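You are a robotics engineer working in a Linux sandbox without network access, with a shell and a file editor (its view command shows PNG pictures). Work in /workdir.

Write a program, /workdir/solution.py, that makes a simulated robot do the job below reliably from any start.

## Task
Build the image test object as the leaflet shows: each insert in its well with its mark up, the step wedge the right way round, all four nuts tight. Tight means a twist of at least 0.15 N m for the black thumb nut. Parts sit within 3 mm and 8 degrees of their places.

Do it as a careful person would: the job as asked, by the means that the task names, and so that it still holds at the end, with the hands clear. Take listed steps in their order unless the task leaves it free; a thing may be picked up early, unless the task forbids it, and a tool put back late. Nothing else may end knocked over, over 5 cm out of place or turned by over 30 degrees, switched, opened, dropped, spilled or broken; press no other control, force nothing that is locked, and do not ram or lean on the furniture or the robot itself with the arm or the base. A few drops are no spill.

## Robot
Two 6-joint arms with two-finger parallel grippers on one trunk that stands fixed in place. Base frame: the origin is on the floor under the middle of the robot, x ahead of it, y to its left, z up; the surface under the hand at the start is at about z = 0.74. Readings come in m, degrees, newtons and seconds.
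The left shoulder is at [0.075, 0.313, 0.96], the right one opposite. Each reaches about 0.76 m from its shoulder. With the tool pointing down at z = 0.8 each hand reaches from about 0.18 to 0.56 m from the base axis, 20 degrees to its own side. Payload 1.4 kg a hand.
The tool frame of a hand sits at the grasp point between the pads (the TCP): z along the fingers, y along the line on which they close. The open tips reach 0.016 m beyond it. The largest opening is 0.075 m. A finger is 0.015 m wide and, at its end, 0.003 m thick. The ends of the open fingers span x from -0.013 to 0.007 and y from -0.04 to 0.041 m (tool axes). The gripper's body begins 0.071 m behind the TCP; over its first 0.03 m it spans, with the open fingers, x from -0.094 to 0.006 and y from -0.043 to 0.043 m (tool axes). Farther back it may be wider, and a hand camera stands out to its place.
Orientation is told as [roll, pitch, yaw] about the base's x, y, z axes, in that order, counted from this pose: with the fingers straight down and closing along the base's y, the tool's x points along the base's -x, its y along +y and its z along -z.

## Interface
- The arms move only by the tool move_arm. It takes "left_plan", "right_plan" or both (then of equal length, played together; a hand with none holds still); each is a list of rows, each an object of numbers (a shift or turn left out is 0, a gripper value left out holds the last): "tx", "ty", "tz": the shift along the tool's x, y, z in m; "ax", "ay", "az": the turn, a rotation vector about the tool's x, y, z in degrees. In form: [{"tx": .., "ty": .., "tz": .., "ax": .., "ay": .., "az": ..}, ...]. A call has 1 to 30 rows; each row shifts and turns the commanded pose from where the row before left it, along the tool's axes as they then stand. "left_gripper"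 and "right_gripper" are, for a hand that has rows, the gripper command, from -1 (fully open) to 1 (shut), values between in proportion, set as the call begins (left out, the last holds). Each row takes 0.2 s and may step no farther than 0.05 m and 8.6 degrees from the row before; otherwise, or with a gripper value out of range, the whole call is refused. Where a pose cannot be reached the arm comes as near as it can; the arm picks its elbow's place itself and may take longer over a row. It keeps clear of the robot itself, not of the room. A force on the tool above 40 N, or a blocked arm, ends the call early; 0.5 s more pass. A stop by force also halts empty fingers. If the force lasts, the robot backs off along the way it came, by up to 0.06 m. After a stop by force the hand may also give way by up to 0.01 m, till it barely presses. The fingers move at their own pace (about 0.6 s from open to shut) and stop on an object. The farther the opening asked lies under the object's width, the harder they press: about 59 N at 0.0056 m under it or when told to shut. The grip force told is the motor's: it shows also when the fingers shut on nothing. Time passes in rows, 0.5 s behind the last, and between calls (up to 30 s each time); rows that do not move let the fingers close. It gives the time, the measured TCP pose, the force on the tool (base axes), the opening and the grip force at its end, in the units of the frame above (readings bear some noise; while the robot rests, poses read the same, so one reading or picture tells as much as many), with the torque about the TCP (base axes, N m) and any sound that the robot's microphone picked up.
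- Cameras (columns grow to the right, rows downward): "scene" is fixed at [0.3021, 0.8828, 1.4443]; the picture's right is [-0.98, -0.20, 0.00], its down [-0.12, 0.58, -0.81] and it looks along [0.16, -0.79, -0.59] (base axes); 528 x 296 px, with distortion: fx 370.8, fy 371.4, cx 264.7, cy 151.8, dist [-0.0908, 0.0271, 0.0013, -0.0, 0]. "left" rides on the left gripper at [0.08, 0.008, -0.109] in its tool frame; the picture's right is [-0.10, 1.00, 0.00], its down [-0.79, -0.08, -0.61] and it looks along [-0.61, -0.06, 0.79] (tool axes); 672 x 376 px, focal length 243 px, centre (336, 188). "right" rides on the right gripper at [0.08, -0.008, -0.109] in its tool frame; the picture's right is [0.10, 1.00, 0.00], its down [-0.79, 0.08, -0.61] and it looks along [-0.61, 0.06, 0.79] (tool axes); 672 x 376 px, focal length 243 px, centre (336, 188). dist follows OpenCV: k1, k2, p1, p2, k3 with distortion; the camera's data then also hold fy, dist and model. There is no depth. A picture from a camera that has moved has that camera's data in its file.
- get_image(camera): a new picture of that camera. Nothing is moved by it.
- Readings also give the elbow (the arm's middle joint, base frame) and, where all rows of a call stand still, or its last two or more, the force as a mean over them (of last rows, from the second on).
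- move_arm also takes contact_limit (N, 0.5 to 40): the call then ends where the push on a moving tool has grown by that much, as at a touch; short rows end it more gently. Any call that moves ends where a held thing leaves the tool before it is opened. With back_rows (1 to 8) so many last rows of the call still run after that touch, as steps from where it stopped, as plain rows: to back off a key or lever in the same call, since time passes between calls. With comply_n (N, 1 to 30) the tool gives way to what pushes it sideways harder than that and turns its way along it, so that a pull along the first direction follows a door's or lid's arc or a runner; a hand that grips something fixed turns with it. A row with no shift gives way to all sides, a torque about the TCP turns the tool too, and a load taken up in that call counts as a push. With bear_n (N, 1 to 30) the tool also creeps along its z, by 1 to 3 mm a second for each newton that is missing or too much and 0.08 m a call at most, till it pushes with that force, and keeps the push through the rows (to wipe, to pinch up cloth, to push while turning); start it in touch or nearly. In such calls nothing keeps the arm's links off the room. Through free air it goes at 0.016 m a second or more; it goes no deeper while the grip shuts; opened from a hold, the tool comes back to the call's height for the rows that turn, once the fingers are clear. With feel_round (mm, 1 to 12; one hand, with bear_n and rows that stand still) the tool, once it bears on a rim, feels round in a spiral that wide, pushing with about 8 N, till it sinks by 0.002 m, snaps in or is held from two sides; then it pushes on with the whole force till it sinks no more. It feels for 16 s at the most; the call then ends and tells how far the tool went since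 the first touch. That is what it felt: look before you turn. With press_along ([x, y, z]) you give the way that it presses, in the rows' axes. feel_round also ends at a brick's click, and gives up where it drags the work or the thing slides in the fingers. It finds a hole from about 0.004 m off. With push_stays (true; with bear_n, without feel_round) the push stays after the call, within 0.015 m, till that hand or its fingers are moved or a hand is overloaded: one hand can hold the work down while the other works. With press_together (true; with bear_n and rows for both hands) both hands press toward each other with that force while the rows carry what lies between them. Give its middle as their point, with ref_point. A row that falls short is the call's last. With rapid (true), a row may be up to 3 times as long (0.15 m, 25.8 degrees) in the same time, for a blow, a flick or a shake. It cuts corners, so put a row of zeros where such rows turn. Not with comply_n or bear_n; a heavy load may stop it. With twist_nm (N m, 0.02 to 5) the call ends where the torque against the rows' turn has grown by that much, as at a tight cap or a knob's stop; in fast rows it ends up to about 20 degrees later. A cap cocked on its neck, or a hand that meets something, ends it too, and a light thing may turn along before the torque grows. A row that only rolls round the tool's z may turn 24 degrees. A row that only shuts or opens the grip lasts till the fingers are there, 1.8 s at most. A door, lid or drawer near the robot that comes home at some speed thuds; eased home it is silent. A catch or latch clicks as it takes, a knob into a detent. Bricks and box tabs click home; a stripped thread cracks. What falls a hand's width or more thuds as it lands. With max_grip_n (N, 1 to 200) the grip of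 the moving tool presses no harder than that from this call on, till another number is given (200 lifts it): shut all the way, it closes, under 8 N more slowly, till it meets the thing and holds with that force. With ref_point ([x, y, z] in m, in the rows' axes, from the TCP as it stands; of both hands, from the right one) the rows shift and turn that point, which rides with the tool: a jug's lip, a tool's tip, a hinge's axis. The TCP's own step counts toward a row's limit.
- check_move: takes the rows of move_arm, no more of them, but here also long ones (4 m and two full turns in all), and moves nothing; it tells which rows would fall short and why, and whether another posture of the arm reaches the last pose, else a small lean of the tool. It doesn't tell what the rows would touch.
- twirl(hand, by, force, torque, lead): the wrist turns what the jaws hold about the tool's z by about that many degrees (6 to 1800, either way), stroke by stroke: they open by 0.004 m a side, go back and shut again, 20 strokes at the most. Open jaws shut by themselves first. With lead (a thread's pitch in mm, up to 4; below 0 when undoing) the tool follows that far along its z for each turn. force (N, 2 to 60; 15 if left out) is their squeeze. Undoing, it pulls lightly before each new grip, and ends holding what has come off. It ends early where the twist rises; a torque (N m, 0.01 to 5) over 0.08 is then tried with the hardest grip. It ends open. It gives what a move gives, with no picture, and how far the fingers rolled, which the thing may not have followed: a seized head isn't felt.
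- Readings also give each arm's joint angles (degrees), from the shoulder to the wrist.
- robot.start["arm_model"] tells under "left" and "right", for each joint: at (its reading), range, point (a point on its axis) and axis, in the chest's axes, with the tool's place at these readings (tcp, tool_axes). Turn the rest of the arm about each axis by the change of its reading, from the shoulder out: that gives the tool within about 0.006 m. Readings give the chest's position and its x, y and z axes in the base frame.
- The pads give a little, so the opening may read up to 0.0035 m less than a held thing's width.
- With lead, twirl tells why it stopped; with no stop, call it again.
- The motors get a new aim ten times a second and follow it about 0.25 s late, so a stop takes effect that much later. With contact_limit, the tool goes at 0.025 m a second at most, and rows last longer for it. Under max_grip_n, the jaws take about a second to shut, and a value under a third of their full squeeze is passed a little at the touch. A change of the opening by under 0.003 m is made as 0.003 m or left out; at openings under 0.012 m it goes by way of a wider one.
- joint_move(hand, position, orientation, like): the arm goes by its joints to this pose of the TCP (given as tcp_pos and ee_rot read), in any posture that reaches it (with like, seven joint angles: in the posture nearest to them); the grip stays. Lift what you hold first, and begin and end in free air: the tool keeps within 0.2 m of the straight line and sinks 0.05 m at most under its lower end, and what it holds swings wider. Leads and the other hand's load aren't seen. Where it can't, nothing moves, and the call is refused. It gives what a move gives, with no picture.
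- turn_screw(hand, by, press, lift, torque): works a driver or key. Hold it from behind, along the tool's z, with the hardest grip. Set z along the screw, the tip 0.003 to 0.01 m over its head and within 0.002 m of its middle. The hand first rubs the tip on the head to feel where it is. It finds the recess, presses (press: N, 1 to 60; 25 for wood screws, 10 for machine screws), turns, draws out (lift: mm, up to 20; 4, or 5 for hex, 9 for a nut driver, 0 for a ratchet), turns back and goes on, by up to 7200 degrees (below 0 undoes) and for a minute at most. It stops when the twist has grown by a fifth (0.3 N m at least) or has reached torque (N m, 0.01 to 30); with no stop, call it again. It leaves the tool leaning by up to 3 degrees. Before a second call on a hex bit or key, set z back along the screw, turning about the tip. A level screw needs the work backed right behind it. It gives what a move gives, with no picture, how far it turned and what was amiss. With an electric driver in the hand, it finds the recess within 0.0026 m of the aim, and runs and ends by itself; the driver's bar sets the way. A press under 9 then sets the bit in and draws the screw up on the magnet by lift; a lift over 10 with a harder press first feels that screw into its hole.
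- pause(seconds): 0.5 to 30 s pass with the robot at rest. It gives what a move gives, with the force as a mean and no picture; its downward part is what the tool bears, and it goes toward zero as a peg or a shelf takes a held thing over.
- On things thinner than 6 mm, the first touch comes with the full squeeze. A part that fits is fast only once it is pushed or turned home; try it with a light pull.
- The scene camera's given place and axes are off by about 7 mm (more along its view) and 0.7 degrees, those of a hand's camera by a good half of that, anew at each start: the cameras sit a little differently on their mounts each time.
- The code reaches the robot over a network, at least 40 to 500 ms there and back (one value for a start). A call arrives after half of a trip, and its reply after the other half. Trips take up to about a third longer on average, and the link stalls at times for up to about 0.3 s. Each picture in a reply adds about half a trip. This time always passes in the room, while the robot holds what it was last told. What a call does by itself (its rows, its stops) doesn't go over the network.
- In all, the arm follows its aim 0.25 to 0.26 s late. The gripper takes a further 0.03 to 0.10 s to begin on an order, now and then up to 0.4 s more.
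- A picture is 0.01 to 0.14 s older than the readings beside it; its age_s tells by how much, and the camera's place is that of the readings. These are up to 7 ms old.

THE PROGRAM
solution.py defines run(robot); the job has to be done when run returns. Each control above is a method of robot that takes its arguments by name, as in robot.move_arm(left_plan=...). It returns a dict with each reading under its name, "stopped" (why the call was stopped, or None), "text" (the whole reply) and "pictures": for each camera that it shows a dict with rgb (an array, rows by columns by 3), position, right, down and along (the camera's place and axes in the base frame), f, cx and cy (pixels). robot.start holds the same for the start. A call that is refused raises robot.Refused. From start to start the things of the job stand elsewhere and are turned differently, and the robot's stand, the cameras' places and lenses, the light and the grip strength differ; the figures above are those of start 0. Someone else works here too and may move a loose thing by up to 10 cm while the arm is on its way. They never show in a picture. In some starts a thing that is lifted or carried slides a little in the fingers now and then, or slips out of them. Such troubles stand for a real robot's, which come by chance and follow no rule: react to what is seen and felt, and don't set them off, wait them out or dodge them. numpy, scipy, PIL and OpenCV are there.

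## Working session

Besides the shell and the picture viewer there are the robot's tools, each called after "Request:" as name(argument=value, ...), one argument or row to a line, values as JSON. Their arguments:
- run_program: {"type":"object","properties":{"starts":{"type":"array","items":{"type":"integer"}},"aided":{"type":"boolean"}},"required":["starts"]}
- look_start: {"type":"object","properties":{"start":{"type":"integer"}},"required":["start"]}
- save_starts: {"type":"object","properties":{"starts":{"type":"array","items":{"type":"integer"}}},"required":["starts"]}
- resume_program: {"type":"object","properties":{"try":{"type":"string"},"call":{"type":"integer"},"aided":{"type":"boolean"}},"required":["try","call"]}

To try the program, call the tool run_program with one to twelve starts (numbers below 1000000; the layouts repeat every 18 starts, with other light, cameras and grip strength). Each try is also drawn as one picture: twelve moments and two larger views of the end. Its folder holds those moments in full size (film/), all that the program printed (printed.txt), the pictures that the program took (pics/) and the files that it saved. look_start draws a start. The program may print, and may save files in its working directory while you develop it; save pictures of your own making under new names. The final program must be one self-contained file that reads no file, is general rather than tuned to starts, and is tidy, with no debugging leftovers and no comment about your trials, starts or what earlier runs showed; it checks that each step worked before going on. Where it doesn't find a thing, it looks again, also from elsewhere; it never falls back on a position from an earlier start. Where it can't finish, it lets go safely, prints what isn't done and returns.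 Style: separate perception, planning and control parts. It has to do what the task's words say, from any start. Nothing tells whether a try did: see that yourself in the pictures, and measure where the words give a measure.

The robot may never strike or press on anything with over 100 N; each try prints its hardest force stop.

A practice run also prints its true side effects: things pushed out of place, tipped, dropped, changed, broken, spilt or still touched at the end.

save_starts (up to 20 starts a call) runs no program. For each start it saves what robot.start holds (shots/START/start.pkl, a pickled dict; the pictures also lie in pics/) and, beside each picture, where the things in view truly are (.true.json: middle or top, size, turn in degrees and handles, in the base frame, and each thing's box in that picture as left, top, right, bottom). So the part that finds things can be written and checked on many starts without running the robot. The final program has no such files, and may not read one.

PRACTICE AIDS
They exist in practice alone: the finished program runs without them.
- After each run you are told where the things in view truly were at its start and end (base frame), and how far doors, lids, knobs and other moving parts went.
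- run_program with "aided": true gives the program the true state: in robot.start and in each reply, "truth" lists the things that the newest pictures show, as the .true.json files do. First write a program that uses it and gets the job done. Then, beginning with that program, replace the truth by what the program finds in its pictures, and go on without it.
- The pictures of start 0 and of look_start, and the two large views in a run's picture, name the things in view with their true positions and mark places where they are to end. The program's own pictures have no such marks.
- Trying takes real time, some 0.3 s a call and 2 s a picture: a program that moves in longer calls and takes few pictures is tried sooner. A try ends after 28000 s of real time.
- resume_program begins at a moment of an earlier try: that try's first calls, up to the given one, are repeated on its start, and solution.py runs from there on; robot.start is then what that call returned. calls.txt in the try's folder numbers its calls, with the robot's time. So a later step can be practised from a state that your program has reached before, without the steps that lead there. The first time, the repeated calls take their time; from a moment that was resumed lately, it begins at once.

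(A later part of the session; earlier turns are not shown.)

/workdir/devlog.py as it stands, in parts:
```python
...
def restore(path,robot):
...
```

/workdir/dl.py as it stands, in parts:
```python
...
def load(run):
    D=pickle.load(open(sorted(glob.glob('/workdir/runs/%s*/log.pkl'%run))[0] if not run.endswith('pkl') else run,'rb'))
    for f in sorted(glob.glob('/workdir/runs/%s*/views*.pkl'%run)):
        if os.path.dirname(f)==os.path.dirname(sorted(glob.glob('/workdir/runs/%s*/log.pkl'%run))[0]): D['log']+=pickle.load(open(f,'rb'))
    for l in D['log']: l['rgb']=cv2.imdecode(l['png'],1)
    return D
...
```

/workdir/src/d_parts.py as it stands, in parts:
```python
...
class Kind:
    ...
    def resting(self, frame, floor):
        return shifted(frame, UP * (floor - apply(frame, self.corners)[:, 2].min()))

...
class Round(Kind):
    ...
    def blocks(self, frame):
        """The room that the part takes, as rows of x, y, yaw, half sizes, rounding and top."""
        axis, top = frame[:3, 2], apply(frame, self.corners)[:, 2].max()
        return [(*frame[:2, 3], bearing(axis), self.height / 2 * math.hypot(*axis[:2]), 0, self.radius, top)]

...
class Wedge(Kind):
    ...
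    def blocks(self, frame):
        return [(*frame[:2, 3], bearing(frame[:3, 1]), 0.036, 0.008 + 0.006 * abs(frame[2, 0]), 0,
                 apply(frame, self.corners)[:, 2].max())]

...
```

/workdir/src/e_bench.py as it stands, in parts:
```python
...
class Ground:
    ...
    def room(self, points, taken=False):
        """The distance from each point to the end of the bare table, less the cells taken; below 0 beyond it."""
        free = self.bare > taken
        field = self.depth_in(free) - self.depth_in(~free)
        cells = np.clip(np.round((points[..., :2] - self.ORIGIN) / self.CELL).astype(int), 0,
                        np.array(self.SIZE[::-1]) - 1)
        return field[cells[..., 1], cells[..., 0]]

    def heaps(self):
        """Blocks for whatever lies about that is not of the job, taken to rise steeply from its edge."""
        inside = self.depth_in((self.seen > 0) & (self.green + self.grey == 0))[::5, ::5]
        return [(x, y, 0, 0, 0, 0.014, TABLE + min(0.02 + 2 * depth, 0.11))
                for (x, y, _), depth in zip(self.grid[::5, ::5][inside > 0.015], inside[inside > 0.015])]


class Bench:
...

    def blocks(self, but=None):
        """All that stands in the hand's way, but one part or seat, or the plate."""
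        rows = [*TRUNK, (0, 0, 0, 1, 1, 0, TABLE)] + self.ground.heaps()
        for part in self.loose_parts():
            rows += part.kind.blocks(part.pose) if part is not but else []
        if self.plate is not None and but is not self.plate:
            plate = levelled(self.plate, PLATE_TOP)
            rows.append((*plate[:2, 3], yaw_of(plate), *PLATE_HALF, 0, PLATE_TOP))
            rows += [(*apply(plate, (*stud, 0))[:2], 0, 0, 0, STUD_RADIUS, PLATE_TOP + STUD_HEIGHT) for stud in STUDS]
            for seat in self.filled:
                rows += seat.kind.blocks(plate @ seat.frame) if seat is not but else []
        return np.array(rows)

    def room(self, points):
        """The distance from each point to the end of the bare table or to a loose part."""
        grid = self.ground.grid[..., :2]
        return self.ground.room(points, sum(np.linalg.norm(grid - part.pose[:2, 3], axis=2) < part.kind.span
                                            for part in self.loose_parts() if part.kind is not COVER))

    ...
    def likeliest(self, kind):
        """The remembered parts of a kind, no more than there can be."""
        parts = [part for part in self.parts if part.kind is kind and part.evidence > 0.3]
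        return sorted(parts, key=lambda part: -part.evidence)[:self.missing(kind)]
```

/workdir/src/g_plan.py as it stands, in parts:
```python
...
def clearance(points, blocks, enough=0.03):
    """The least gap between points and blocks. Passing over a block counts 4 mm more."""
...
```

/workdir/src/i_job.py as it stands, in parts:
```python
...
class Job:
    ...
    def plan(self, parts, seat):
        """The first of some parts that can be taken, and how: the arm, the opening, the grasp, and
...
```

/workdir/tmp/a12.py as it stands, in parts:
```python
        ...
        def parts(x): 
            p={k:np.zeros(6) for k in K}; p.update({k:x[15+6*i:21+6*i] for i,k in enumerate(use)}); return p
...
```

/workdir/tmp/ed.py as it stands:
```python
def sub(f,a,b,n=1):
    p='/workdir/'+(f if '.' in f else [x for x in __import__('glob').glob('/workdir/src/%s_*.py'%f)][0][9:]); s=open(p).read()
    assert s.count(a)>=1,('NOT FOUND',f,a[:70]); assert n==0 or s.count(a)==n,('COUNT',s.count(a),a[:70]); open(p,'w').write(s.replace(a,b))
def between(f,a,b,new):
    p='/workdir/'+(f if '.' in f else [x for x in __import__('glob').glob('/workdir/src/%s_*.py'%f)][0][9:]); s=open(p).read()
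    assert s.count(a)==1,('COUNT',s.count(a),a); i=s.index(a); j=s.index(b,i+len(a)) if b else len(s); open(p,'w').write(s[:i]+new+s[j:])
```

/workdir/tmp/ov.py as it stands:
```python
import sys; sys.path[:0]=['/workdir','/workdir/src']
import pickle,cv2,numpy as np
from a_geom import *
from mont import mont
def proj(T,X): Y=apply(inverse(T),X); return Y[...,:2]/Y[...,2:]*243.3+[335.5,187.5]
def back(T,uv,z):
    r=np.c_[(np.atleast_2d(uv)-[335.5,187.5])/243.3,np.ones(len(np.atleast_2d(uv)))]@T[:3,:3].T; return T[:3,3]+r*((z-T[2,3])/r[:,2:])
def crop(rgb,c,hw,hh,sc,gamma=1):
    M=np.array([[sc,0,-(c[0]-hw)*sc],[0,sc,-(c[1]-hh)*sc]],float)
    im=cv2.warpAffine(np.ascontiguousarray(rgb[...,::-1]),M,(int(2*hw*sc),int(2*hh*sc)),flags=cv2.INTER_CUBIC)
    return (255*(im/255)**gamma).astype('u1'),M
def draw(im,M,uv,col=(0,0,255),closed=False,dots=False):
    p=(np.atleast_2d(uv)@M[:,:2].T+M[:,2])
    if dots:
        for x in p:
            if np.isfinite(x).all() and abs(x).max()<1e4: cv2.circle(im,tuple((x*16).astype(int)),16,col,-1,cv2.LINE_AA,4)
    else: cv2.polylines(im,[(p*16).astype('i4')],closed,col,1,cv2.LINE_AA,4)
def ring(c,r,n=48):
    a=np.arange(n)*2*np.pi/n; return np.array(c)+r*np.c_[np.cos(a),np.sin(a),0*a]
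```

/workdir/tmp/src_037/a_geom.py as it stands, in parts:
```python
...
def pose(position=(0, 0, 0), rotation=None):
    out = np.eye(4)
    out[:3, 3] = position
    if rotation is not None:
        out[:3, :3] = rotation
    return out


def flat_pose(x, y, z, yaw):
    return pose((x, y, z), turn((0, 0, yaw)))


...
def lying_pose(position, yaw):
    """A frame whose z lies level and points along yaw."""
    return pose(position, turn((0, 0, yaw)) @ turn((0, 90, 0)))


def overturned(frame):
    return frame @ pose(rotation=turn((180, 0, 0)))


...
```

```bash
cd /workdir; for s in 5 6 7 8 10 15; do ./ev 039_start$s | head -6; done; grep -n "\[2:\]" src/*.py
```

```text
[2] CHAOS plan {5, 13, 16, 19, 20} 6
[133] CHAOS drop yellow [42.5 5.3 83.4]
[138] grasp 94 yellow [40.7 9.8 74.9] None
[162] CHAOS moved [-32.7 -60.3 -0.9 -0.1 0.4 19.9] ledge beside the slot
[162]  no yellow can be reached.
[193] grasp 90 yellow [40.6 9.9 75.1] None
[2] CHAOS plan {8, 11, 16, 19, 20} 15
[165] CHAOS drop green [33. 2.9 83.5]
[181] grasp 119 green [38.4 18.7 74.8] None
[194]  no green can be reached.
[210] grasp 118 green [38.3 18.7 74.9] None
[210]  no green can be reached.
[2] CHAOS plan {8, 12, 16, 19, 20} 6
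[157] CHAOS moved [-18.2 45.9 -0.2 0.1 0.4 -6.6] ledge beside the slot
[194] CHAOS drop green [51.9 22.4 83.]
[199] grasp 90 green [56.1 25.9 75.4] None
[212]  no green can be reached.
[242] grasp 90 green [55.9 25.8 75.4] None
[2] CHAOS plan {7, 15, 16, 18, 20} 13
[154] CHAOS drop green [41.8 -2.3 82.9]
[177] grasp 180 green [44.8 1.1 75.4] None
[203]  no green can be reached.
[215] grasp 180 green [44.7 1.1 75.3] None
[215]  no green can be reached.
[2] CHAOS plan {1, 12, 17, 18, 20} 13
[81] CHAOS drop blue [44.6 3.4 82.5]
[87] grasp 90 blue [48.9 -0.5 75.1] None
[94]  the left arm does not reach there.
[94]  there is no room to set the blue down.
[2] CHAOS plan {6, 15, 16, 19, 20} 16
[141] CHAOS drop yellow [55.9 13.2 84.3]
[146] grasp 90 yellow [61. 15.8 75.4] None
[146]  no yellow can be reached.
[154] grasp 90 yellow [60.9 15.7 75.4] None
[154]  no yellow can be reached.
src/b_edges.py:69:    return values.reshape(pixels.shape[:-1] + image.shape[2:])
src/g_plan.py:195:    blocks, given = bench.blocks(but)[2:], []
```

```bash
cd /workdir/tmp && cat > e24.py <<'E'
from ed import *
sub('e','''    def blocks(self, but=None):
        """All that stands in the hand's way, but one part or seat, or the plate."""
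        rows = [*TRUNK, (0, 0, 0, 1, 1, 0, TABLE)] + self.ground.heaps()
''','''    def blocks(self, but=None):
        """All that stands in the hand's way, but one loose part or the plate."""
        return np.vstack([TRUNK, (0, 0, 0, 1, 1, 0, TABLE), self.things(but)])

    def things(self, but):
        """The blocks of what lies on the table."""
        rows = self.ground.heaps()
''')
sub('e','''            for seat in self.filled:
                rows += seat.kind.blocks(plate @ seat.frame) if seat is not but else []
        return np.array(rows)''','''            rows += [block for seat in self.filled for block in seat.kind.blocks(plate @ seat.frame)]
        return np.reshape(rows, (-1, 7))''')
sub('g','bench.blocks(but)[2:]','bench.things(but)')
E
python3 e24.py; cd ..; grep -n "blocks(seat\|blocks(self" src/*.py; ./sl 039_start10 87 95 150; cat > tmp/g10.py <<'E'
from dl import *
D=load('039_start10')
for m in D['moves']:
    if m['call'] in (92,93,94): print(m['call'],m['n'],m['tag'],m['k'],m['d']['left_joint angles'],m['d']['left_tcp_pos'],[l for l in m['d']['text'].splitlines() if 'reach' in l])
E
./r g10
```

```text
src/d_parts.py:150:    def blocks(self, frame):
src/d_parts.py:261:    def blocks(self, frame):
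src/d_parts.py:305:    def blocks(self, frame):
src/e_bench.py:119:    def blocks(self, but=None):
[87] plate search<recover n219 q0.92 d[0.7 -0.2 -0.4 0.3 0. 0.1] err[11. 6.9 -0.4 0.3 0. 1.1]
[87] searched blue [(array([66. , 13.7, 75.8]), 0, np.float64(4.3)), (array([60.6, 27. , 75.9]), 0, np.float64(2.4)), (array([48.9, -0.5, 75.1]), 90, 
[87] grasp 90 blue [48.9 -0.5 75.1] None
[87] grasp 0 blue [66. 13.7 75.8] ('L', 40, False)
[88] move travel<take 13 miss [0.3 -1.2 0.6 -0.2 0.1 0.2] w39.7 z801.3
[89] confirm blue True d [-0.1 -4.5 0.5 0. -0.1 -0.9] err [10.7 8.5 1.]
[90] move slide<take 7 miss [1.1 0.7 1.9 -0.2 -0.3 -0.1] w39.7 z777.0
[91] close w20.9 27.6
[93] move travel<approach<put 37 miss [0.6 -0.6 0.6 0. -0.2 -0.2] w20.9 z831.1
[94] held q0.82 c0.96 s0.74 d [-0.4 -0.1 -0.9 -6.3 -1.2 -7.8]
[94] plate find_plate<approach n193 q0.91 d[-3. 0.9 0.9 -0.1 0.3 -0.1] err[8.1 7.8 0.5 0.2 0.3 1.]
[94] PRINT Trying again: the left arm does not reach there.
[94] PRINT Trying again: there is no room to set the blue down.
[94] PRINT Trying again: there is no room to set the blue down.
[94] PRINT Trying again: there is no room to set the blue down.
[94] PRINT Trying again: there is no room to set the blue down.
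[94] PRINT Trying again: there is no room to set the blue down.
[94] PRINT Trying again: there is no room to set the blue down.
[94] PRINT Trying again: there is no room to set the blue down.
[94] PRINT Trying again: there is no room to set the blue down.
[94] PRINT Trying again: there is no room to set the blue down.
[94] PRINT Trying again: there is no room to set the blue down.
[94] PRINT Trying again: there is no room to set the blue down.
[94] PRINT Trying again: there is no room to set the blue down.
[94] PRINT Trying again: there is no room to set the blue down.
[94] PRINT Trying again: there is no room to set the blue down.
[94] Traceback (most recent call last):
92 move_arm send<play<travel<approach<put {'left_plan': 30} [44.8, 55.5, 0.0, 54.8, 79.0, 62.5, -92.8] [0.3536, -0.0449, 0.8422] []
93 move_arm send<play<travel<approach<put {'left_plan': 9} [48.5, 55.1, 0.0, 59.5, 81.5, 53.8, -113.7] [0.3004, -0.0708, 0.8358] []
```

```bash
cd /workdir && cat > tmp/g13.py <<'E'
from dl import *
import multiprocessing as mp, collections, devlog, g_plan, i_job
i_job.choose_grasp=g_plan.choose_grasp; i_job.choose_righting=g_plan.choose_righting
cv2.setNumThreads(1)
def work(f):
    job=devlog.restore(f,None); k=int(f[-6:-4]); b=job.bench; seat=b.seats[k-1]; rng=np.random.default_rng(abs(hash(f))%10000); out=[]
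    def go(tag,parts):
        t=time.time()
        try: p,arm,o,g,spot=job.plan(parts,seat); r='direct' if spot is None else 'relay'
        except Setback: r='NONE'
        out.append((tag,seat.kind.name.split()[-1],r,time.time()-t,parts[0].pose[:3,3]*100))
    go('asis',b.likeliest(seat.kind))
    p=b.likeliest(seat.kind)[0]; kind=seat.kind
    for tag in ('moved','lying','over')[:1+isinstance(kind,Round)*(2-kind.reversible)]:
        while True:
            c=np.array([rng.uniform(.21,.66),rng.uniform(-.45,.45),.75])
            if clearance(c[None]-.1*UP,b.things(p),.2)>kind.span+.012: break
        f0=flat_pose(*c,rng.uniform(0,360)); p.evidence=5
        p.pose=kind.resting(f0 if tag=='moved' else lying_pose(c,rng.uniform(0,360)) if tag=='lying' else overturned(f0),TABLE if b.ground.room(c)>0 else TRAY_FLOOR)
        go(tag,[p])
    return out
F=[f for f in sorted(glob.glob('runs/%s*/ck*.pkl'%sys.argv[1])) if not f.endswith('21.pkl')]
with mp.Pool(2) as p: R=sum(p.map(work,F,1),[])
C=collections.Counter(r[:3] for r in R)
for tag in ('asis','moved','lying','over'): print(tag,*['%s-%s %d,'%(*k[1:],n) for k,n in sorted(C.items()) if k[0]==tag],'t %.1f'%np.mean([r[3] for r in R if r[0]==tag]))
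print(*['%s %s %s;'%(r[0],r[1],np.round(r[4][:2])) for r in R if r[2]=='NONE'])
E
time ./r g13 038; rm -f dev.txt
```

```text
multiprocessing.pool.RemoteTraceback: 
"""
Traceback (most recent call last):
  File "<string>", line 13, in work
IndexError: list index out of range
"""

The above exception was the direct cause of the following exception:

Traceback (most recent call last):
  File "<string>", line 1, in <module>
    import sys; sys.path[:0]=['/workdir','/workdir/src']; sys.argv=sys.argv[1:]; exec(open('tmp/'+sys.argv[0]+'.py').read())
                                                                                 ~~~~^^^^^^^^^^^^^^^^^^^^^^^^^^^^^^^^^^^^^^^
  File "<string>", line 23, in <module>
IndexError: list index out of range

real	3m34.175s
user	7m1.271s
sys	0m0.286s
```

```bash
cd /workdir && sed -i "s/^    go('asis'/    if not b.likeliest(seat.kind): return []\n    go('asis'/" tmp/g13.py; time ./r g13 038; rm -f dev.txt
```

```text
multiprocessing.pool.RemoteTraceback: 
"""
Traceback (most recent call last):
  File "<string>", line 14, in work
IndexError: list index out of range
"""

The above exception was the direct cause of the following exception:

Traceback (most recent call last):
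  File "<string>", line 1, in <module>
    import sys; sys.path[:0]=['/workdir','/workdir/src']; sys.argv=sys.argv[1:]; exec(open('tmp/'+sys.argv[0]+'.py').read())
                                                                                 ~~~~^^^^^^^^^^^^^^^^^^^^^^^^^^^^^^^^^^^^^^^
  File "<string>", line 24, in <module>
IndexError: list index out of range

real	3m26.762s
user	6m46.595s
sys	0m0.231s
```

```bash
cd /workdir && sed -i "s/^    go('asis'/    p=b.likeliest(seat.kind)[0]; go('asis'/; s/^    p=b.likeliest(seat.kind)\[0\]; kind=/    kind=/" tmp/g13.py; time ./r g13 038; rm -f dev.txt
```

```text
asis cover-direct 6, insert-NONE 1, insert-direct 53, nut-direct 8, nut-relay 15, plug-direct 5, spacer-direct 24, wedge-direct 6, t 0.6
moved cover-direct 6, insert-direct 52, insert-relay 2, nut-direct 15, nut-relay 8, plug-direct 5, spacer-direct 22, spacer-relay 2, wedge-direct 1, wedge-relay 5, t 0.7
lying insert-NONE 15, insert-relay 39, nut-NONE 3, nut-relay 20, plug-relay 5, spacer-NONE 6, spacer-relay 18, t 0.4
over insert-NONE 1, insert-relay 53, nut-relay 23, t 2.4
lying insert [22. -4.]; lying insert [62.  2.]; lying spacer [64. 18.]; lying insert [ 45. -32.]; lying spacer [56. 15.]; lying spacer [61. 44.]; lying insert [ 57. -34.]; lying insert [ 26. -15.]; lying spacer [63.  9.]; lying nut [53. 24.]; lying nut [62. -7.]; over insert [ 65. -34.]; lying insert [ 22. -27.]; lying insert [63. 43.]; lying insert [61. 42.]; lying insert [55. 32.]; lying insert [64. 35.]; lying spacer [ 53. -36.]; lying spacer [64. 34.]; lying insert [ 22. -33.]; lying insert [58. 18.]; asis insert [64. 45.]; lying insert [ 65. -24.]; lying insert [65. 17.]; lying insert [22.  3.]; lying nut [ 39. -45.];
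real	3m13.482s
user	6m21.546s
sys	0m0.149s
```

Request:
run_program(
  starts=[5,6,7,8,10,15],
  aided=true,
)

```text
start 5: the program ran to its end; ended at 2845 s after 1017 calls; force stops 0; side effects: none; picture: runs/040_start5/film.png
truly, at the start (base frame, m): pink insert plate middle [0.462, -0.017, 0.766], turned 108.0 degrees; blue fibre insert middle [0.545, 0.24, 0.758], turned -90.0 degrees; yellow speck insert middle [0.649, 0.306, 0.758], turned -90.0 degrees; green mass insert middle [0.597, 0.174, 0.758], turned -90.0 degrees; green mass insert middle [0.649, 0.24, 0.758], turned -90.0 degrees; blue fibre insert middle [0.597, 0.306, 0.758], turned -90.0 degrees; yellow speck insert middle [0.545, 0.174, 0.758], turned -90.0 degrees; yellow speck insert middle [0.597, 0.24, 0.758], turned -90.0 degrees; green mass insert middle [0.545, 0.306, 0.758], turned -90.0 degrees; blue fibre insert middle [0.649, 0.174, 0.758], turned -90.0 degrees; step wedge middle [0.441, 0.204, 0.758], turned 0.0 degrees; clear cover plate middle [0.545, -0.226, 0.753], turned 0.0 degrees; red contrast plug middle [0.282, -0.229, 0.751], turned 0.0 degrees; white spacer middle [0.493, 0.306, 0.753], turned -90.0 degrees; white spacer middle [0.493, 0.24, 0.753], turned -90.0 degrees; white spacer middle [0.493, 0.174, 0.753], turned -90.0 degrees
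truly, at the end (base frame, m): pink insert plate middle [0.345, 0.0, 0.766], turned 102.0 degrees; blue fibre insert middle [0.319, -0.061, 0.764], turned 102.0 degrees; yellow speck insert middle [0.393, -0.045, 0.764], turned -121.0 degrees; green mass insert middle [0.303, 0.014, 0.764], turned -151.0 degrees; green mass insert middle [0.385, -0.008, 0.764], turned -169.0 degrees; blue fibre insert middle [0.378, 0.03, 0.764], turned -79.0 degrees; yellow speck insert middle [0.311, -0.023, 0.764], turned 178.0 degrees; green mass insert middle [0.355, -0.052, 0.764], turned 119.0 degrees; blue fibre insert middle [0.348, -0.015, 0.764], turned -75.0 degrees; clear cover plate middle [0.545, -0.226, 0.753], turned 0.0 degrees; red contrast plug middle [0.282, -0.229, 0.751], turned 0.0 degrees; white spacer middle [0.31, -0.095, 0.77], turned -114.0 degrees; white spacer middle [0.274, 0.073, 0.77], turned -151.0 degrees; white spacer middle [0.416, -0.073, 0.77], turned 146.0 degrees; white spacer middle [0.51, 0.012, 0.747], turned -146.0 degrees; black thumb nut middle [0.649, -0.334, 0.751], turned -90.0 degrees
FAILED Setback('the spacer could not be put in')

start 6: the program ran to its end; ended at 4185 s after 1561 calls; force stops 0; side effects: ip nut on the floor; picture: runs/040_start6/film.png
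truly, at the start (base frame, m): pink insert plate middle [0.504, 0.044, 0.766], turned -93.0 degrees; blue fibre insert middle [0.551, 0.277, 0.758], turned -91.0 degrees; yellow speck insert middle [0.656, 0.34, 0.758], turned -91.0 degrees; green mass insert middle [0.601, 0.21, 0.758], turned -91.0 degrees; green mass insert middle [0.655, 0.274, 0.758], turned -91.0 degrees; blue fibre insert middle [0.604, 0.342, 0.758], turned -91.0 degrees; yellow speck insert middle [0.549, 0.211, 0.758], turned -91.0 degrees; yellow speck insert middle [0.603, 0.276, 0.758], turned -91.0 degrees; green mass insert middle [0.552, 0.343, 0.758], turned -91.0 degrees; blue fibre insert middle [0.653, 0.208, 0.758], turned -91.0 degrees; step wedge middle [0.446, 0.243, 0.758], turned -1.0 degrees; clear cover plate middle [0.561, -0.168, 0.753], turned -1.0 degrees; red contrast plug middle [0.33, -0.184, 0.751], turned 27.0 degrees; white spacer middle [0.501, 0.344, 0.753], turned -91.0 degrees; white spacer middle [0.499, 0.278, 0.753], turned -91.0 degrees; white spacer middle [0.497, 0.212, 0.753], turned -91.0 degrees
truly, at the end (base frame, m): pink insert plate middle [0.322, -0.008, 0.766], turned -93.0 degrees; blue fibre insert middle [0.362, 0.043, 0.764], turned -95.0 degrees; yellow speck insert middle [0.287, 0.047, 0.764], turned -166.0 degrees; green mass insert middle [0.358, -0.032, 0.764], turned -167.0 degrees; green mass insert middle [0.285, 0.009, 0.764], turned 176.0 degrees; yellow speck insert middle [0.36, 0.005, 0.764], turned -94.0 degrees; yellow speck insert middle [0.321, -0.031, 0.764], turned -165.0 degrees; green mass insert middle [0.324, 0.045, 0.764], turned -83.0 degrees; blue fibre insert middle [0.323, 0.007, 0.764], turned -94.0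 degrees; step wedge middle [0.319, -0.067, 0.764], turned -93.0 degrees; clear cover plate middle [0.321, -0.009, 0.788], turned 88.0 degrees; red contrast plug middle [0.33, -0.184, 0.751], turned 27.0 degrees; white spacer middle [0.371, -0.097, 0.77], turned -149.0 degrees; white spacer middle [0.273, 0.08, 0.77], turned -130.0 degrees; white spacer middle [0.38, 0.074, 0.77], turned -130.0 degrees; black thumb nut middle [0.38, 0.075, 0.791], turned 30.0 degrees
FAILED Setback('the nut could not be put in')

start 7: the program ran to its end; ended at 1456 s after 757 calls; force stops 0; side effects: none; picture: runs/040_start7/film.png
truly, at the start (base frame, m): pink insert plate middle [0.478, -0.064, 0.766], turned -81.0 degrees; blue fibre insert middle [0.545, 0.19, 0.758], turned -90.0 degrees; yellow speck insert middle [0.649, 0.256, 0.758], turned -90.0 degrees; green mass insert middle [0.597, 0.124, 0.758], turned -90.0 degrees; green mass insert middle [0.649, 0.19, 0.758], turned -90.0 degrees; blue fibre insert middle [0.597, 0.256, 0.758], turned -90.0 degrees; yellow speck insert middle [0.545, 0.124, 0.758], turned -90.0 degrees; yellow speck insert middle [0.597, 0.19, 0.758], turned -90.0 degrees; green mass insert middle [0.545, 0.256, 0.758], turned -90.0 degrees; blue fibre insert middle [0.649, 0.124, 0.758], turned -90.0 degrees; step wedge middle [0.441, 0.154, 0.758], turned 0.0 degrees; clear cover plate middle [0.545, -0.276, 0.753], turned 0.0 degrees; red contrast plug middle [0.319, -0.384, 0.751], turned 58.0 degrees; white spacer middle [0.493, 0.256, 0.753], turned -90.0 degrees; white spacer middle [0.493, 0.19, 0.753], turned -90.0 degrees; white spacer middle [0.493, 0.124, 0.753], turned -90.0 degrees
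truly, at the end (base frame, m): pink insert plate middle [0.323, 0.047, 0.766], turned -85.0 degrees; blue fibre insert middle [0.355, 0.105, 0.764], turned -91.0 degrees; yellow speck insert middle [0.28, 0.098, 0.764], turned -156.0 degrees; green mass insert middle [0.363, 0.029, 0.764], turned -63.0 degrees; green mass insert middle [0.284, 0.06, 0.764], turned -140.0 degrees; blue fibre insert middle [0.287, 0.022, 0.764], turned 93.0 degrees; yellow speck insert middle [0.359, 0.067, 0.764], turned -12.0 degrees; green mass insert middle [0.318, 0.101, 0.764], turned -158.0 degrees; blue fibre insert middle [0.321, 0.063, 0.764], turned -80.0 degrees; step wedge middle [0.328, -0.011, 0.764], turned -85.0 degrees; clear cover plate middle [0.323, 0.047, 0.788], turned 95.0 degrees; red contrast plug middle [0.322, 0.047, 0.796], turned 163.0 degrees; white spacer middle [0.276, -0.043, 0.77], turned -158.0 degrees; white spacer middle [0.384, -0.034, 0.77], turned -155.0 degrees; white spacer middle [0.261, 0.128, 0.77], turned 178.0 degrees; white spacer middle [0.368, 0.138, 0.77], turned -121.0 degrees

start 8: the program ran to its end; ended at 928 s after 479 calls; force stops 0; side effects: none; picture: runs/040_start8/film.png
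truly, at the start (base frame, m): pink insert plate middle [0.457, -0.084, 0.766], turned -162.0 degrees; blue fibre insert middle [0.547, 0.166, 0.758], turned -86.0 degrees; yellow speck insert middle [0.646, 0.239, 0.758], turned -86.0 degrees; green mass insert middle [0.604, 0.104, 0.758], turned -86.0 degrees; green mass insert middle [0.651, 0.174, 0.758], turned -86.0 degrees; blue fibre insert middle [0.594, 0.236, 0.758], turned -86.0 degrees; yellow speck insert middle [0.552, 0.1, 0.758], turned -86.0 degrees; yellow speck insert middle [0.599, 0.17, 0.758], turned -86.0 degrees; green mass insert middle [0.542, 0.232, 0.758], turned -86.0 degrees; blue fibre insert middle [0.655, 0.108, 0.758], turned -86.0 degrees; step wedge middle [0.446, 0.123, 0.758], turned 4.0 degrees; clear cover plate middle [0.545, -0.276, 0.753], turned 0.0 degrees; red contrast plug middle [0.304, -0.333, 0.751], turned -118.0 degrees; white spacer middle [0.49, 0.228, 0.753], turned -86.0 degrees; white spacer middle [0.495, 0.162, 0.753], turned -86.0 degrees; white spacer middle [0.5, 0.096, 0.753], turned -86.0 degrees
truly, at the end (base frame, m): pink insert plate middle [0.335, -0.081, 0.766], turned -105.0 degrees; blue fibre insert middle [0.385, -0.038, 0.764], turned -106.0 degrees; yellow speck insert middle [0.313, -0.019, 0.764], turned -177.0 degrees; green mass insert middle [0.302, -0.055, 0.764], turned -56.0 degrees; green mass insert middle [0.349, -0.028, 0.764], turned -117.0 degrees; blue fibre insert middle [0.293, -0.091, 0.764], turned -103.0 degrees; yellow speck insert middle [0.375, -0.074, 0.764], turned 40.0 degrees; yellow speck insert middle [0.329, -0.102, 0.764], turned -177.0 degrees; green mass insert middle [0.366, -0.111, 0.764], turned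 -83.0 degrees; blue fibre insert middle [0.34, -0.065, 0.764], turned -105.0 degrees; step wedge middle [0.32, -0.138, 0.764], turned -106.0 degrees; clear cover plate middle [0.331, -0.081, 0.801], turned 72.0 degrees; red contrast plug middle [0.304, -0.333, 0.751], turned -118.0 degrees; white spacer middle [0.261, -0.149, 0.77], turned -138.0 degrees; white spacer middle [0.365, -0.177, 0.77], turned -120.0 degrees; black thumb nut middle [0.649, -0.384, 0.751], turned -90.0 degrees
FAILED Setback('the cover could not be put in')

start 10: the program ran to its end; ended at 3017 s after 898 calls; force stops 0; side effects: none; picture: runs/040_start10/film.png
truly, at the start (base frame, m): pink insert plate middle [0.45, -0.059, 0.766], turned 86.0 degrees; blue fibre insert middle [0.545, 0.19, 0.758], turned -90.0 degrees; yellow speck insert middle [0.649, 0.256, 0.758], turned -90.0 degrees; green mass insert middle [0.597, 0.124, 0.758], turned -90.0 degrees; green mass insert middle [0.649, 0.19, 0.758], turned -90.0 degrees; blue fibre insert middle [0.597, 0.256, 0.758], turned -90.0 degrees; yellow speck insert middle [0.545, 0.124, 0.758], turned -90.0 degrees; yellow speck insert middle [0.597, 0.19, 0.758], turned -90.0 degrees; green mass insert middle [0.545, 0.256, 0.758], turned -90.0 degrees; blue fibre insert middle [0.649, 0.124, 0.758], turned -90.0 degrees; step wedge middle [0.441, 0.154, 0.758], turned 0.0 degrees; clear cover plate middle [0.55, -0.277, 0.753], turned 3.0 degrees; red contrast plug middle [0.323, -0.352, 0.751], turned -147.0 degrees; white spacer middle [0.493, 0.256, 0.753], turned -90.0 degrees; white spacer middle [0.493, 0.19, 0.753], turned -90.0 degrees; white spacer middle [0.493, 0.124, 0.753], turned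 -90.0 degrees
truly, at the end (base frame, m): pink insert plate middle [0.325, -0.014, 0.766], turned 93.0 degrees; blue fibre insert middle [0.463, 0.117, 0.755], turned 170.0 degrees; yellow speck insert middle [0.649, 0.256, 0.758], turned -90.0 degrees; green mass insert middle [0.586, 0.153, 0.758], turned -88.0 degrees; green mass insert middle [0.649, 0.19, 0.758], turned -90.0 degrees; blue fibre insert middle [0.326, -0.03, 0.764], turned -87.0 degrees; yellow speck insert middle [0.545, 0.124, 0.758], turned -90.0 degrees; yellow speck insert middle [0.597, 0.19, 0.758], turned -90.0 degrees; green mass insert middle [0.545, 0.256, 0.758], turned -90.0 degrees; blue fibre insert middle [0.29, -0.069, 0.764], turned -87.0 degrees; step wedge middle [0.441, 0.154, 0.758], turned 0.0 degrees; clear cover plate middle [0.55, -0.277, 0.753], turned 3.0 degrees; red contrast plug middle [0.323, -0.352, 0.751], turned -147.0 degrees; white spacer middle [0.493, 0.256, 0.753], turned -90.0 degrees; white spacer middle [0.493, 0.19, 0.753], turned -90.0 degrees; white spacer middle [0.441, 0.256, 0.753], turned -90.0 degrees
FAILED Setback('the blue insert could not be put in')

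start 15: the program ran to its end; ended at 1587 s after 802 calls; force stops 0; side effects: none; picture: runs/040_start15/film.png
truly, at the start (base frame, m): pink insert plate middle [0.494, -0.076, 0.766], turned -93.0 degrees; blue fibre insert middle [0.545, 0.19, 0.758], turned -90.0 degrees; yellow speck insert middle [0.649, 0.256, 0.758], turned -90.0 degrees; green mass insert middle [0.597, 0.124, 0.758], turned -90.0 degrees; green mass insert middle [0.649, 0.19, 0.758], turned -90.0 degrees; blue fibre insert middle [0.597, 0.256, 0.758], turned -90.0 degrees; yellow speck insert middle [0.545, 0.124, 0.758], turned -90.0 degrees; yellow speck insert middle [0.597, 0.19, 0.758], turned -90.0 degrees; green mass insert middle [0.545, 0.256, 0.758], turned -90.0 degrees; blue fibre insert middle [0.649, 0.124, 0.758], turned -90.0 degrees; step wedge middle [0.441, 0.154, 0.758], turned 0.0 degrees; clear cover plate middle [0.545, -0.281, 0.753], turned -3.0 degrees; red contrast plug middle [0.307, -0.36, 0.751], turned -179.0 degrees; white spacer middle [0.493, 0.256, 0.753], turned -90.0 degrees; white spacer middle [0.493, 0.19, 0.753], turned -90.0 degrees; white spacer middle [0.493, 0.124, 0.753], turned -90.0 degrees
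truly, at the end (base frame, m): pink insert plate middle [0.297, -0.13, 0.766], turned -93.0 degrees; blue fibre insert middle [0.338, -0.078, 0.764], turned -94.0 degrees; yellow speck insert middle [0.262, -0.073, 0.764], turned -159.0 degrees; green mass insert middle [0.333, -0.154, 0.764], turned -163.0 degrees; green mass insert middle [0.26, -0.111, 0.764], turned -153.0 degrees; blue fibre insert middle [0.258, -0.149, 0.764], turned 90.0 degrees; yellow speck insert middle [0.336, -0.115, 0.764], turned -165.0 degrees; yellow speck insert middle [0.295, -0.152, 0.764], turned -166.0 degrees; green mass insert middle [0.3, -0.076, 0.764], turned -30.0 degrees; blue fibre insert middle [0.297, -0.114, 0.764], turned -95.0 degrees; step wedge middle [0.293, -0.188, 0.764], turned -93.0 degrees; clear cover plate middle [0.296, -0.13, 0.788], turned -94.0 degrees; red contrast plug middle [0.296, -0.13, 0.796], turned 59.0 degrees; white spacer middle [0.237, -0.212, 0.77], turned -169.0 degrees; white spacer middle [0.345, -0.219, 0.77], turned -112.0 degrees; white spacer middle [0.248, -0.041, 0.77], turned -109.0 degrees
```

```bash
cd /workdir; grep PROBE runs/040_start7/dev.txt runs/040_start15/dev.txt | cut -c1-400; echo; ./ev 040_start8 | tail -40 | cut -c1-220
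```

```text
runs/040_start7/dev.txt:[694 1374s] PROBE 0.3:0.04 0.5:0.14 1.2:0.24 1.7:0.23 3.2:0.23 4.1:0.19 6.1:0.20 8.2:0.17 11.5:0.14 14.7:0.12
runs/040_start7/dev.txt:[712 1398s] PROBE 0.4:0.09 0.3:0.14 1.5:0.21 2.4:0.25 3.4:0.21 4.5:0.24 6.8:0.22 9.0:0.16 12.0:0.20 15.4:0.09
runs/040_start7/dev.txt:[730 1421s] PROBE 0.5:-0.00 1.8:-0.01 2.8:-0.04 3.7:0.01 4.5:0.03 5.5:-0.05 6.5:0.16 7.7:0.33 10.9:0.33 13.8:0.29
runs/040_start7/dev.txt:[748 1445s] PROBE 0.4:0.10 0.3:0.16 1.0:0.27 1.5:0.33 2.1:0.38 2.7:0.40 5.3:0.38 7.4:0.36 10.4:0.33 14.1:0.25
runs/040_start15/dev.txt:[739 1502s] PROBE 1.2:-0.05 1.4:0.09 2.3:0.10 2.6:0.19 3.5:0.23 4.5:0.30 6.5:0.30 8.5:0.25 11.6:0.20 15.0:0.16
runs/040_start15/dev.txt:[757 1527s] PROBE 0.3:0.07 0.5:0.14 0.8:0.32 2.0:0.28 2.8:0.29 3.9:0.22 6.1:0.22 8.1:0.24 11.6:0.19 14.6:0.12
runs/040_start15/dev.txt:[775 1551s] PROBE 0.2:0.23 0.5:0.27 1.0:0.29 2.0:0.37 3.0:0.31 4.3:0.29 6.6:0.28 8.5:0.28 11.7:0.22 14.9:0.12
runs/040_start15/dev.txt:[793 1576s] PROBE 0.3:0.13 0.8:0.18 1.4:0.21 2.8:0.15 3.8:0.18 4.7:0.13 6.7:0.16 9.0:0.15 12.4:0.11 15.2:0.16

[2] CHAOS plan {7, 15, 16, 18, 20} 13
[156] CHAOS drop green [37.2 -3.8 83.3]
[179] grasp 90 green [47.3 -3. 75.] ('L', 120, ([38.4, 28.8]))
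[189] grasp 90 green [38.4 28.8 74.9] ('L', 62, ([41.6, 38.4]))
[299] CHAOS moved [10.2 -57.8 1.6 0.5 0.6 -11.7] step wedge
[357] CHAOS drop cover [33.9 -7.5 84.4]
[367]  no cover can be reached.
```

```bash
cd /workdir; ./sl 040_start8 340 480 200 | cut -c1-200 | head -90; cat runs/040_start8/printed.txt | tail -20 | cut -c1-250
```

```text
[342] plate tour<use n265 q0.71 d[0.7 2.2 0.5 0.3 -0.1 0.4] err[5.8 5.9 -0.4 -0.1 -0. -0.]
[344] plate tour<use n277 q0.78 d[0.5 0.1 0. -0.1 0.1 -0.1] err[6.3 5.5 0. -0.1 0.1 -0.1]
[346] plate tour<use n324 q0.82 d[0.9 -0.1 0.3 0.1 0.1 0.1] err[6.7 5.3 0.3 0.1 0.1 0.1]
[348] plate tour<use n269 q0.81 d[0.4 0.1 -0.2 -0.2 -0.1 -0.1] err[6.3 5.4 -0.2 -0.2 -0.1 -0.1]
[350] plate tour<use n262 q0.76 d[-0.7 1.1 0.1 -0.2 -0.1 0.2] err[5.1 6.5 0.1 -0.2 -0.1 0.2]
[350] tour right 5 misfit 0.44 [0.1 0.2 0.7 -1. 0.1 1.4 -0. 0.1 0.1 -0. 0.3 0.3 -0.7 -0.4 0.5 0.1 -0.8 -0.3 -0.8 0.4]
[352] move travel<take 31 miss [-0.6 0.6 1. -0.1 0.2 0.] w54.3 z778.6
[353] confirm cover True d [0.2 -1.3 1.3 0. 0.1 -0.3] err [7.5 3.1 1.2]
[354] move slide<take 4 miss [2. 0.2 1.5 0.1 -0.4 -0.] w54.3 z770.7
[355] close w34.6 28.6
[357] CHAOS drop cover [33.9 -7.5 84.4]
[358] close w0.0 18.0
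[358] PRINT Trying again: chaos drop.
[361] plate inspect<recover n274 q0.67 d[-0.6 1. -0.2 -0.1 0. -0.1] err[5.3 6.4 -0.2 -0.1 0. -0.1]
[361] height None q0.37 c0.73 s0.57 true [0.6 5.3 13.5 -2.]
[363] plate inspect<recover n240 q0.60 d[0.4 -0.1 -0. -0.1 -0.1 0.1] err[5.7 6.3 -0.2 -0.1 -0.1 0.1]
[363] height None q0.31 c0.76 s0.63 true [0.6 5.3 13.5 -2.]
[365] plate inspect<recover n222 q0.68 d[0.1 0.2 -0. 0.2 -0.1 -0.] err[5.8 6.5 -0.2 0. -0.1 0.]
[365] height None q0.19 c0.49 s0.45 true [0.6 5.3 13.5 -2.]
[367] plate search<recover n234 q0.69 d[0.5 -1.6 0.3 0.2 0.1 -0.2] err[6.3 5. 0.1 0.3 -0. -0.2]
[367] searched cover [(array([34.6, -7.8, 80.1]), 0, np.float64(0.7))]
[367] grasp 0 cover [34.6 -7.8 80.1] None
[367] grasp 0 cover [34.6 -7.8 80.1] None
[367] PRINT Trying again: no cover can be reached.
[370] move rise<free_hand<recover 2 miss [0.7 1.6 0.3 0.1 -0.1 0.1] w74.9 z830.3
[371] plate inspect<recover n233 q0.60 d[-0.7 0.9 -0.3 -0.2 0. 0.2] err[5.6 5.9 -0.2 0.1 -0. -0.]
[371] height None q0.23 c0.68 s0.81 true [0.6 5.3 13.5 -2.]
[373] plate inspect<recover n257 q0.62 d[0.8 -0.5 -0.2 -0.1 0.1 -0.1] err[6.4 5.4 -0.3 -0.1 0.1 -0.1]
[373] height None q0.39 c0.76 s0.63 true [0.6 5.3 13.5 -2.]
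[375] plate inspect<recover n224 q0.69 d[-0.4 0.7 -0.1 0. -0.3 -0.] err[6. 6.1 -0.4 -0.1 -0.2 -0.1]
[375] height None q0.21 c0.51 s0.45 true [0.6 5.3 13.5 -2.]
[377] plate search<recover n204 q0.68 d[-0.3 -0.6 0.5 0.1 0.3 0.] err[5.6 5.5 0.1 -0. 0.1 -0.1]
[379] plate search<recover n223 q0.64 d[-0.1 0.3 -0.4 -0.2 -0.2 0.2] err[5.6 5.8 -0.3 -0.2 -0.1 0.1]
[381] plate search<recover n229 q0.74 d[0.2 -0. 0.3 0.1 -0.3 -0.2] err[5.7 5.8 -0. -0.1 -0.3 -0.]
[381] searched cover [(array([33.7, -7.6, 80.]), 0, np.float64(0.8))]
[381] grasp 0 cover [33.7 -7.6 80.] None
[381] grasp 0 cover [33.7 -7.6 80.] None
[381] PRINT Trying again: no cover can be reached.
[384] move rise<free_hand<recover 2 miss [0.4 0.5 -0.1 0. -0.1 0.1] w74.9 z829.9
[385] plate inspect<recover n230 q0.65 d[-0.4 -0.1 -0.1 -0.1 -0.1 0.2] err[5.3 5.7 -0.2 -0.2 -0.4 0.1]
[385] height 12.8 yaw -3.0 q0.79 c1.00 s0.74 true [1. -3.9 13.5 -3.]
[387] plate inspect<recover n227 q0.56 d[0.9 0.1 -0.1 0.1 0.5 -0.2] err[6.3 5.9 -0.2 -0.1 0.1 -0.1]
[387] height 10.9 yaw -2.3 q0.54 c0.93 s0.65 true [1. -3.9 13.5 -3.]
[389] plate inspect<recover n224 q0.69 d[-0.3 0.9 -0. 0. -0.3 0.1] err[6. 6.8 -0.3 -0.1 -0.2 0.]
[389] height 10.8 yaw -2.3 q0.66 c1.00 s0.45 true [1. -3.9 13.5 -3.]
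[389] searched cover [(array([33.8, -7.5, 80.]), 0, 1.0)]
[389] grasp 0 cover [33.8 -7.5 80.] None
[389] grasp 0 cover [33.8 -7.5 80.] None
[389] PRINT Trying again: no cover can be reached.
[392] plate inspect<recover n212 q0.66 d[0.3 -0.5 -0.1 0.1 0. -0.1] err[6.2 6.3 -0.4 -0. -0.2 -0.1]
[392] height 11.1 yaw -2.6 q0.72 c1.00 s0.45 true [1. -3.9 13.5 -3.]
[394] plate inspect<recover n246 q0.61 d[-0.4 0. 0.2 -0.1 0.1 0.2] err[5.8 6.3 -0.2 -0.1 -0. 0.1]
[394] height 12.1 yaw -2.4 q0.52 c1.00 s0.65 true [1. -3.9 13.5 -3.]
[396] plate inspect<recover n213 q0.66 d[0.4 0.1 0. 0. -0.2 -0.1] err[6.2 6.4 -0.2 -0.1 -0.2 0.]
[396] height 10.8 yaw -2.5 q0.77 c1.00 s0.45 true [1. -3.9 13.5 -3.]
[396] searched cover [(array([33.8, -7.5, 79.8]), 1, 1.0)]
[396] grasp 1 cover [33.8 -7.5 79.8] None
[396] grasp 1 cover [33.8 -7.5 79.8] None
[396] PRINT Trying again: no cover can be reached.
[399] plate inspect<recover n217 q0.67 d[0.1 -0.1 0. 0.1 0. -0.] err[6.3 6.3 -0.2 -0. -0.2 -0.]
[399] height 11.0 yaw -2.5 q0.75 c1.00 s0.45 true [1. -3.9 13.5 -3.]
[401] plate inspect<recover n231 q0.57 d[0.2 -0.9 -0.1 -0.1 0.1 -0.] err[6.5 5.4 -0.3 -0.1 -0. -0.]
[401] height 12.8 yaw -2.9 q0.71 c1.00 s0.65 true [1. -3.9 13.5 -3.]
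[403] plate inspect<recover n224 q0.69 d[-0.1 0.3 0. 0.2 -0. -0.1] err[6.4 5.6 -0.3 0.1 -0.1 -0.1]
[403] height 10.8 yaw -2.5 q0.75 c1.00 s0.45 true [1. -3.9 13.5 -3.]
[403] searched cover [(array([33.8, -7.5, 79.8]), 1, 1.0)]
[403] grasp 1 cover [33.8 -7.5 79.8] None
[403] grasp 1 cover [33.8 -7.5 79.8] None
[403] PRINT Trying again: no cover can be reached.
[406] plate inspect<recover n211 q0.65 d[-0.1 0. -0. -0.1 -0.1 0.] err[6.4 5.7 -0.3 0. -0.2 -0.1]
[406] height 10.7 yaw -2.5 q0.74 c1.00 s0.45 true [1. -3.9 13.5 -3.]
[408] plate inspect<recover n242 q0.60 d[-0.3 0.4 0.1 -0.2 0.2 0.1] err[6.1 6.1 -0.2 -0.1 -0. -0.]
[408] height 12.8 yaw -2.9 q0.71 c1.00 s0.65 true [1. -3.9 13.5 -3.]
[410] plate inspect<recover n221 q0.69 d[0.2 -0.1 -0.1 -0. -0.1 -0.1] err[6.2 6.1 -0.3 -0.1 -0.2 -0.1]
[410] height 11.1 yaw -2.5 q0.71 c1.00 s0.45 true [1. -3.9 13.5 -3.]
[410] searched cover [(array([33.8, -7.5, 79.8]), 1, 1.0)]
[410] grasp 1 cover [33.8 -7.5 79.8] None
[410] grasp 1 cover [33.8 -7.5 79.8] None
[410] PRINT Trying again: no cover can be reached.
[413] plate inspect<recover n216 q0.68 d[-0. 0.2 0.1 0.1 -0.1 -0.] err[6.2 6.2 -0.3 -0.1 -0.2 -0.1]
[413] height 11.0 yaw -2.5 q0.71 c1.00 s0.45 true [1. -3.9 13.5 -3.]
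[415] plate inspect<recover n237 q0.59 d[0.3 -1. -0.3 -0.1 0.3 -0.1] err[6.5 5.3 -0.5 -0.1 0.1 -0.2]
[415] height 10.9 yaw -2.2 q0.53 c0.93 s0.65 true [1. -3.9 13.5 -3.]
[417] plate inspect<recover n224 q0.69 d[-0.2 0.5 0.4 0.1 -0.2 0.1] err[6.3 5.7 -0.1 -0.1 -0.1 -0.1]
[417] height 11.1 yaw -2.6 q0.77 c1.00 s0.45 true [1. -3.9 13.5 -3.]
[417] searched cover [(array([33.8, -7.5, 79.8]), 1, 1.0)]
[417] grasp 1 cover [33.8 -7.5 79.8] None
[417] grasp 1 cover [33.8 -7.5 79.8] None
[417] PRINT Trying again: no cover can be reached.
[420] plate inspect<recover n227 q0.70 d[-0.4 0.4 -0.2 0.1 -0. 0.] err[5.9 6.1 -0.3 -0. -0.1 -0.1]
FAILED Setback('the cover could not be put in')
```

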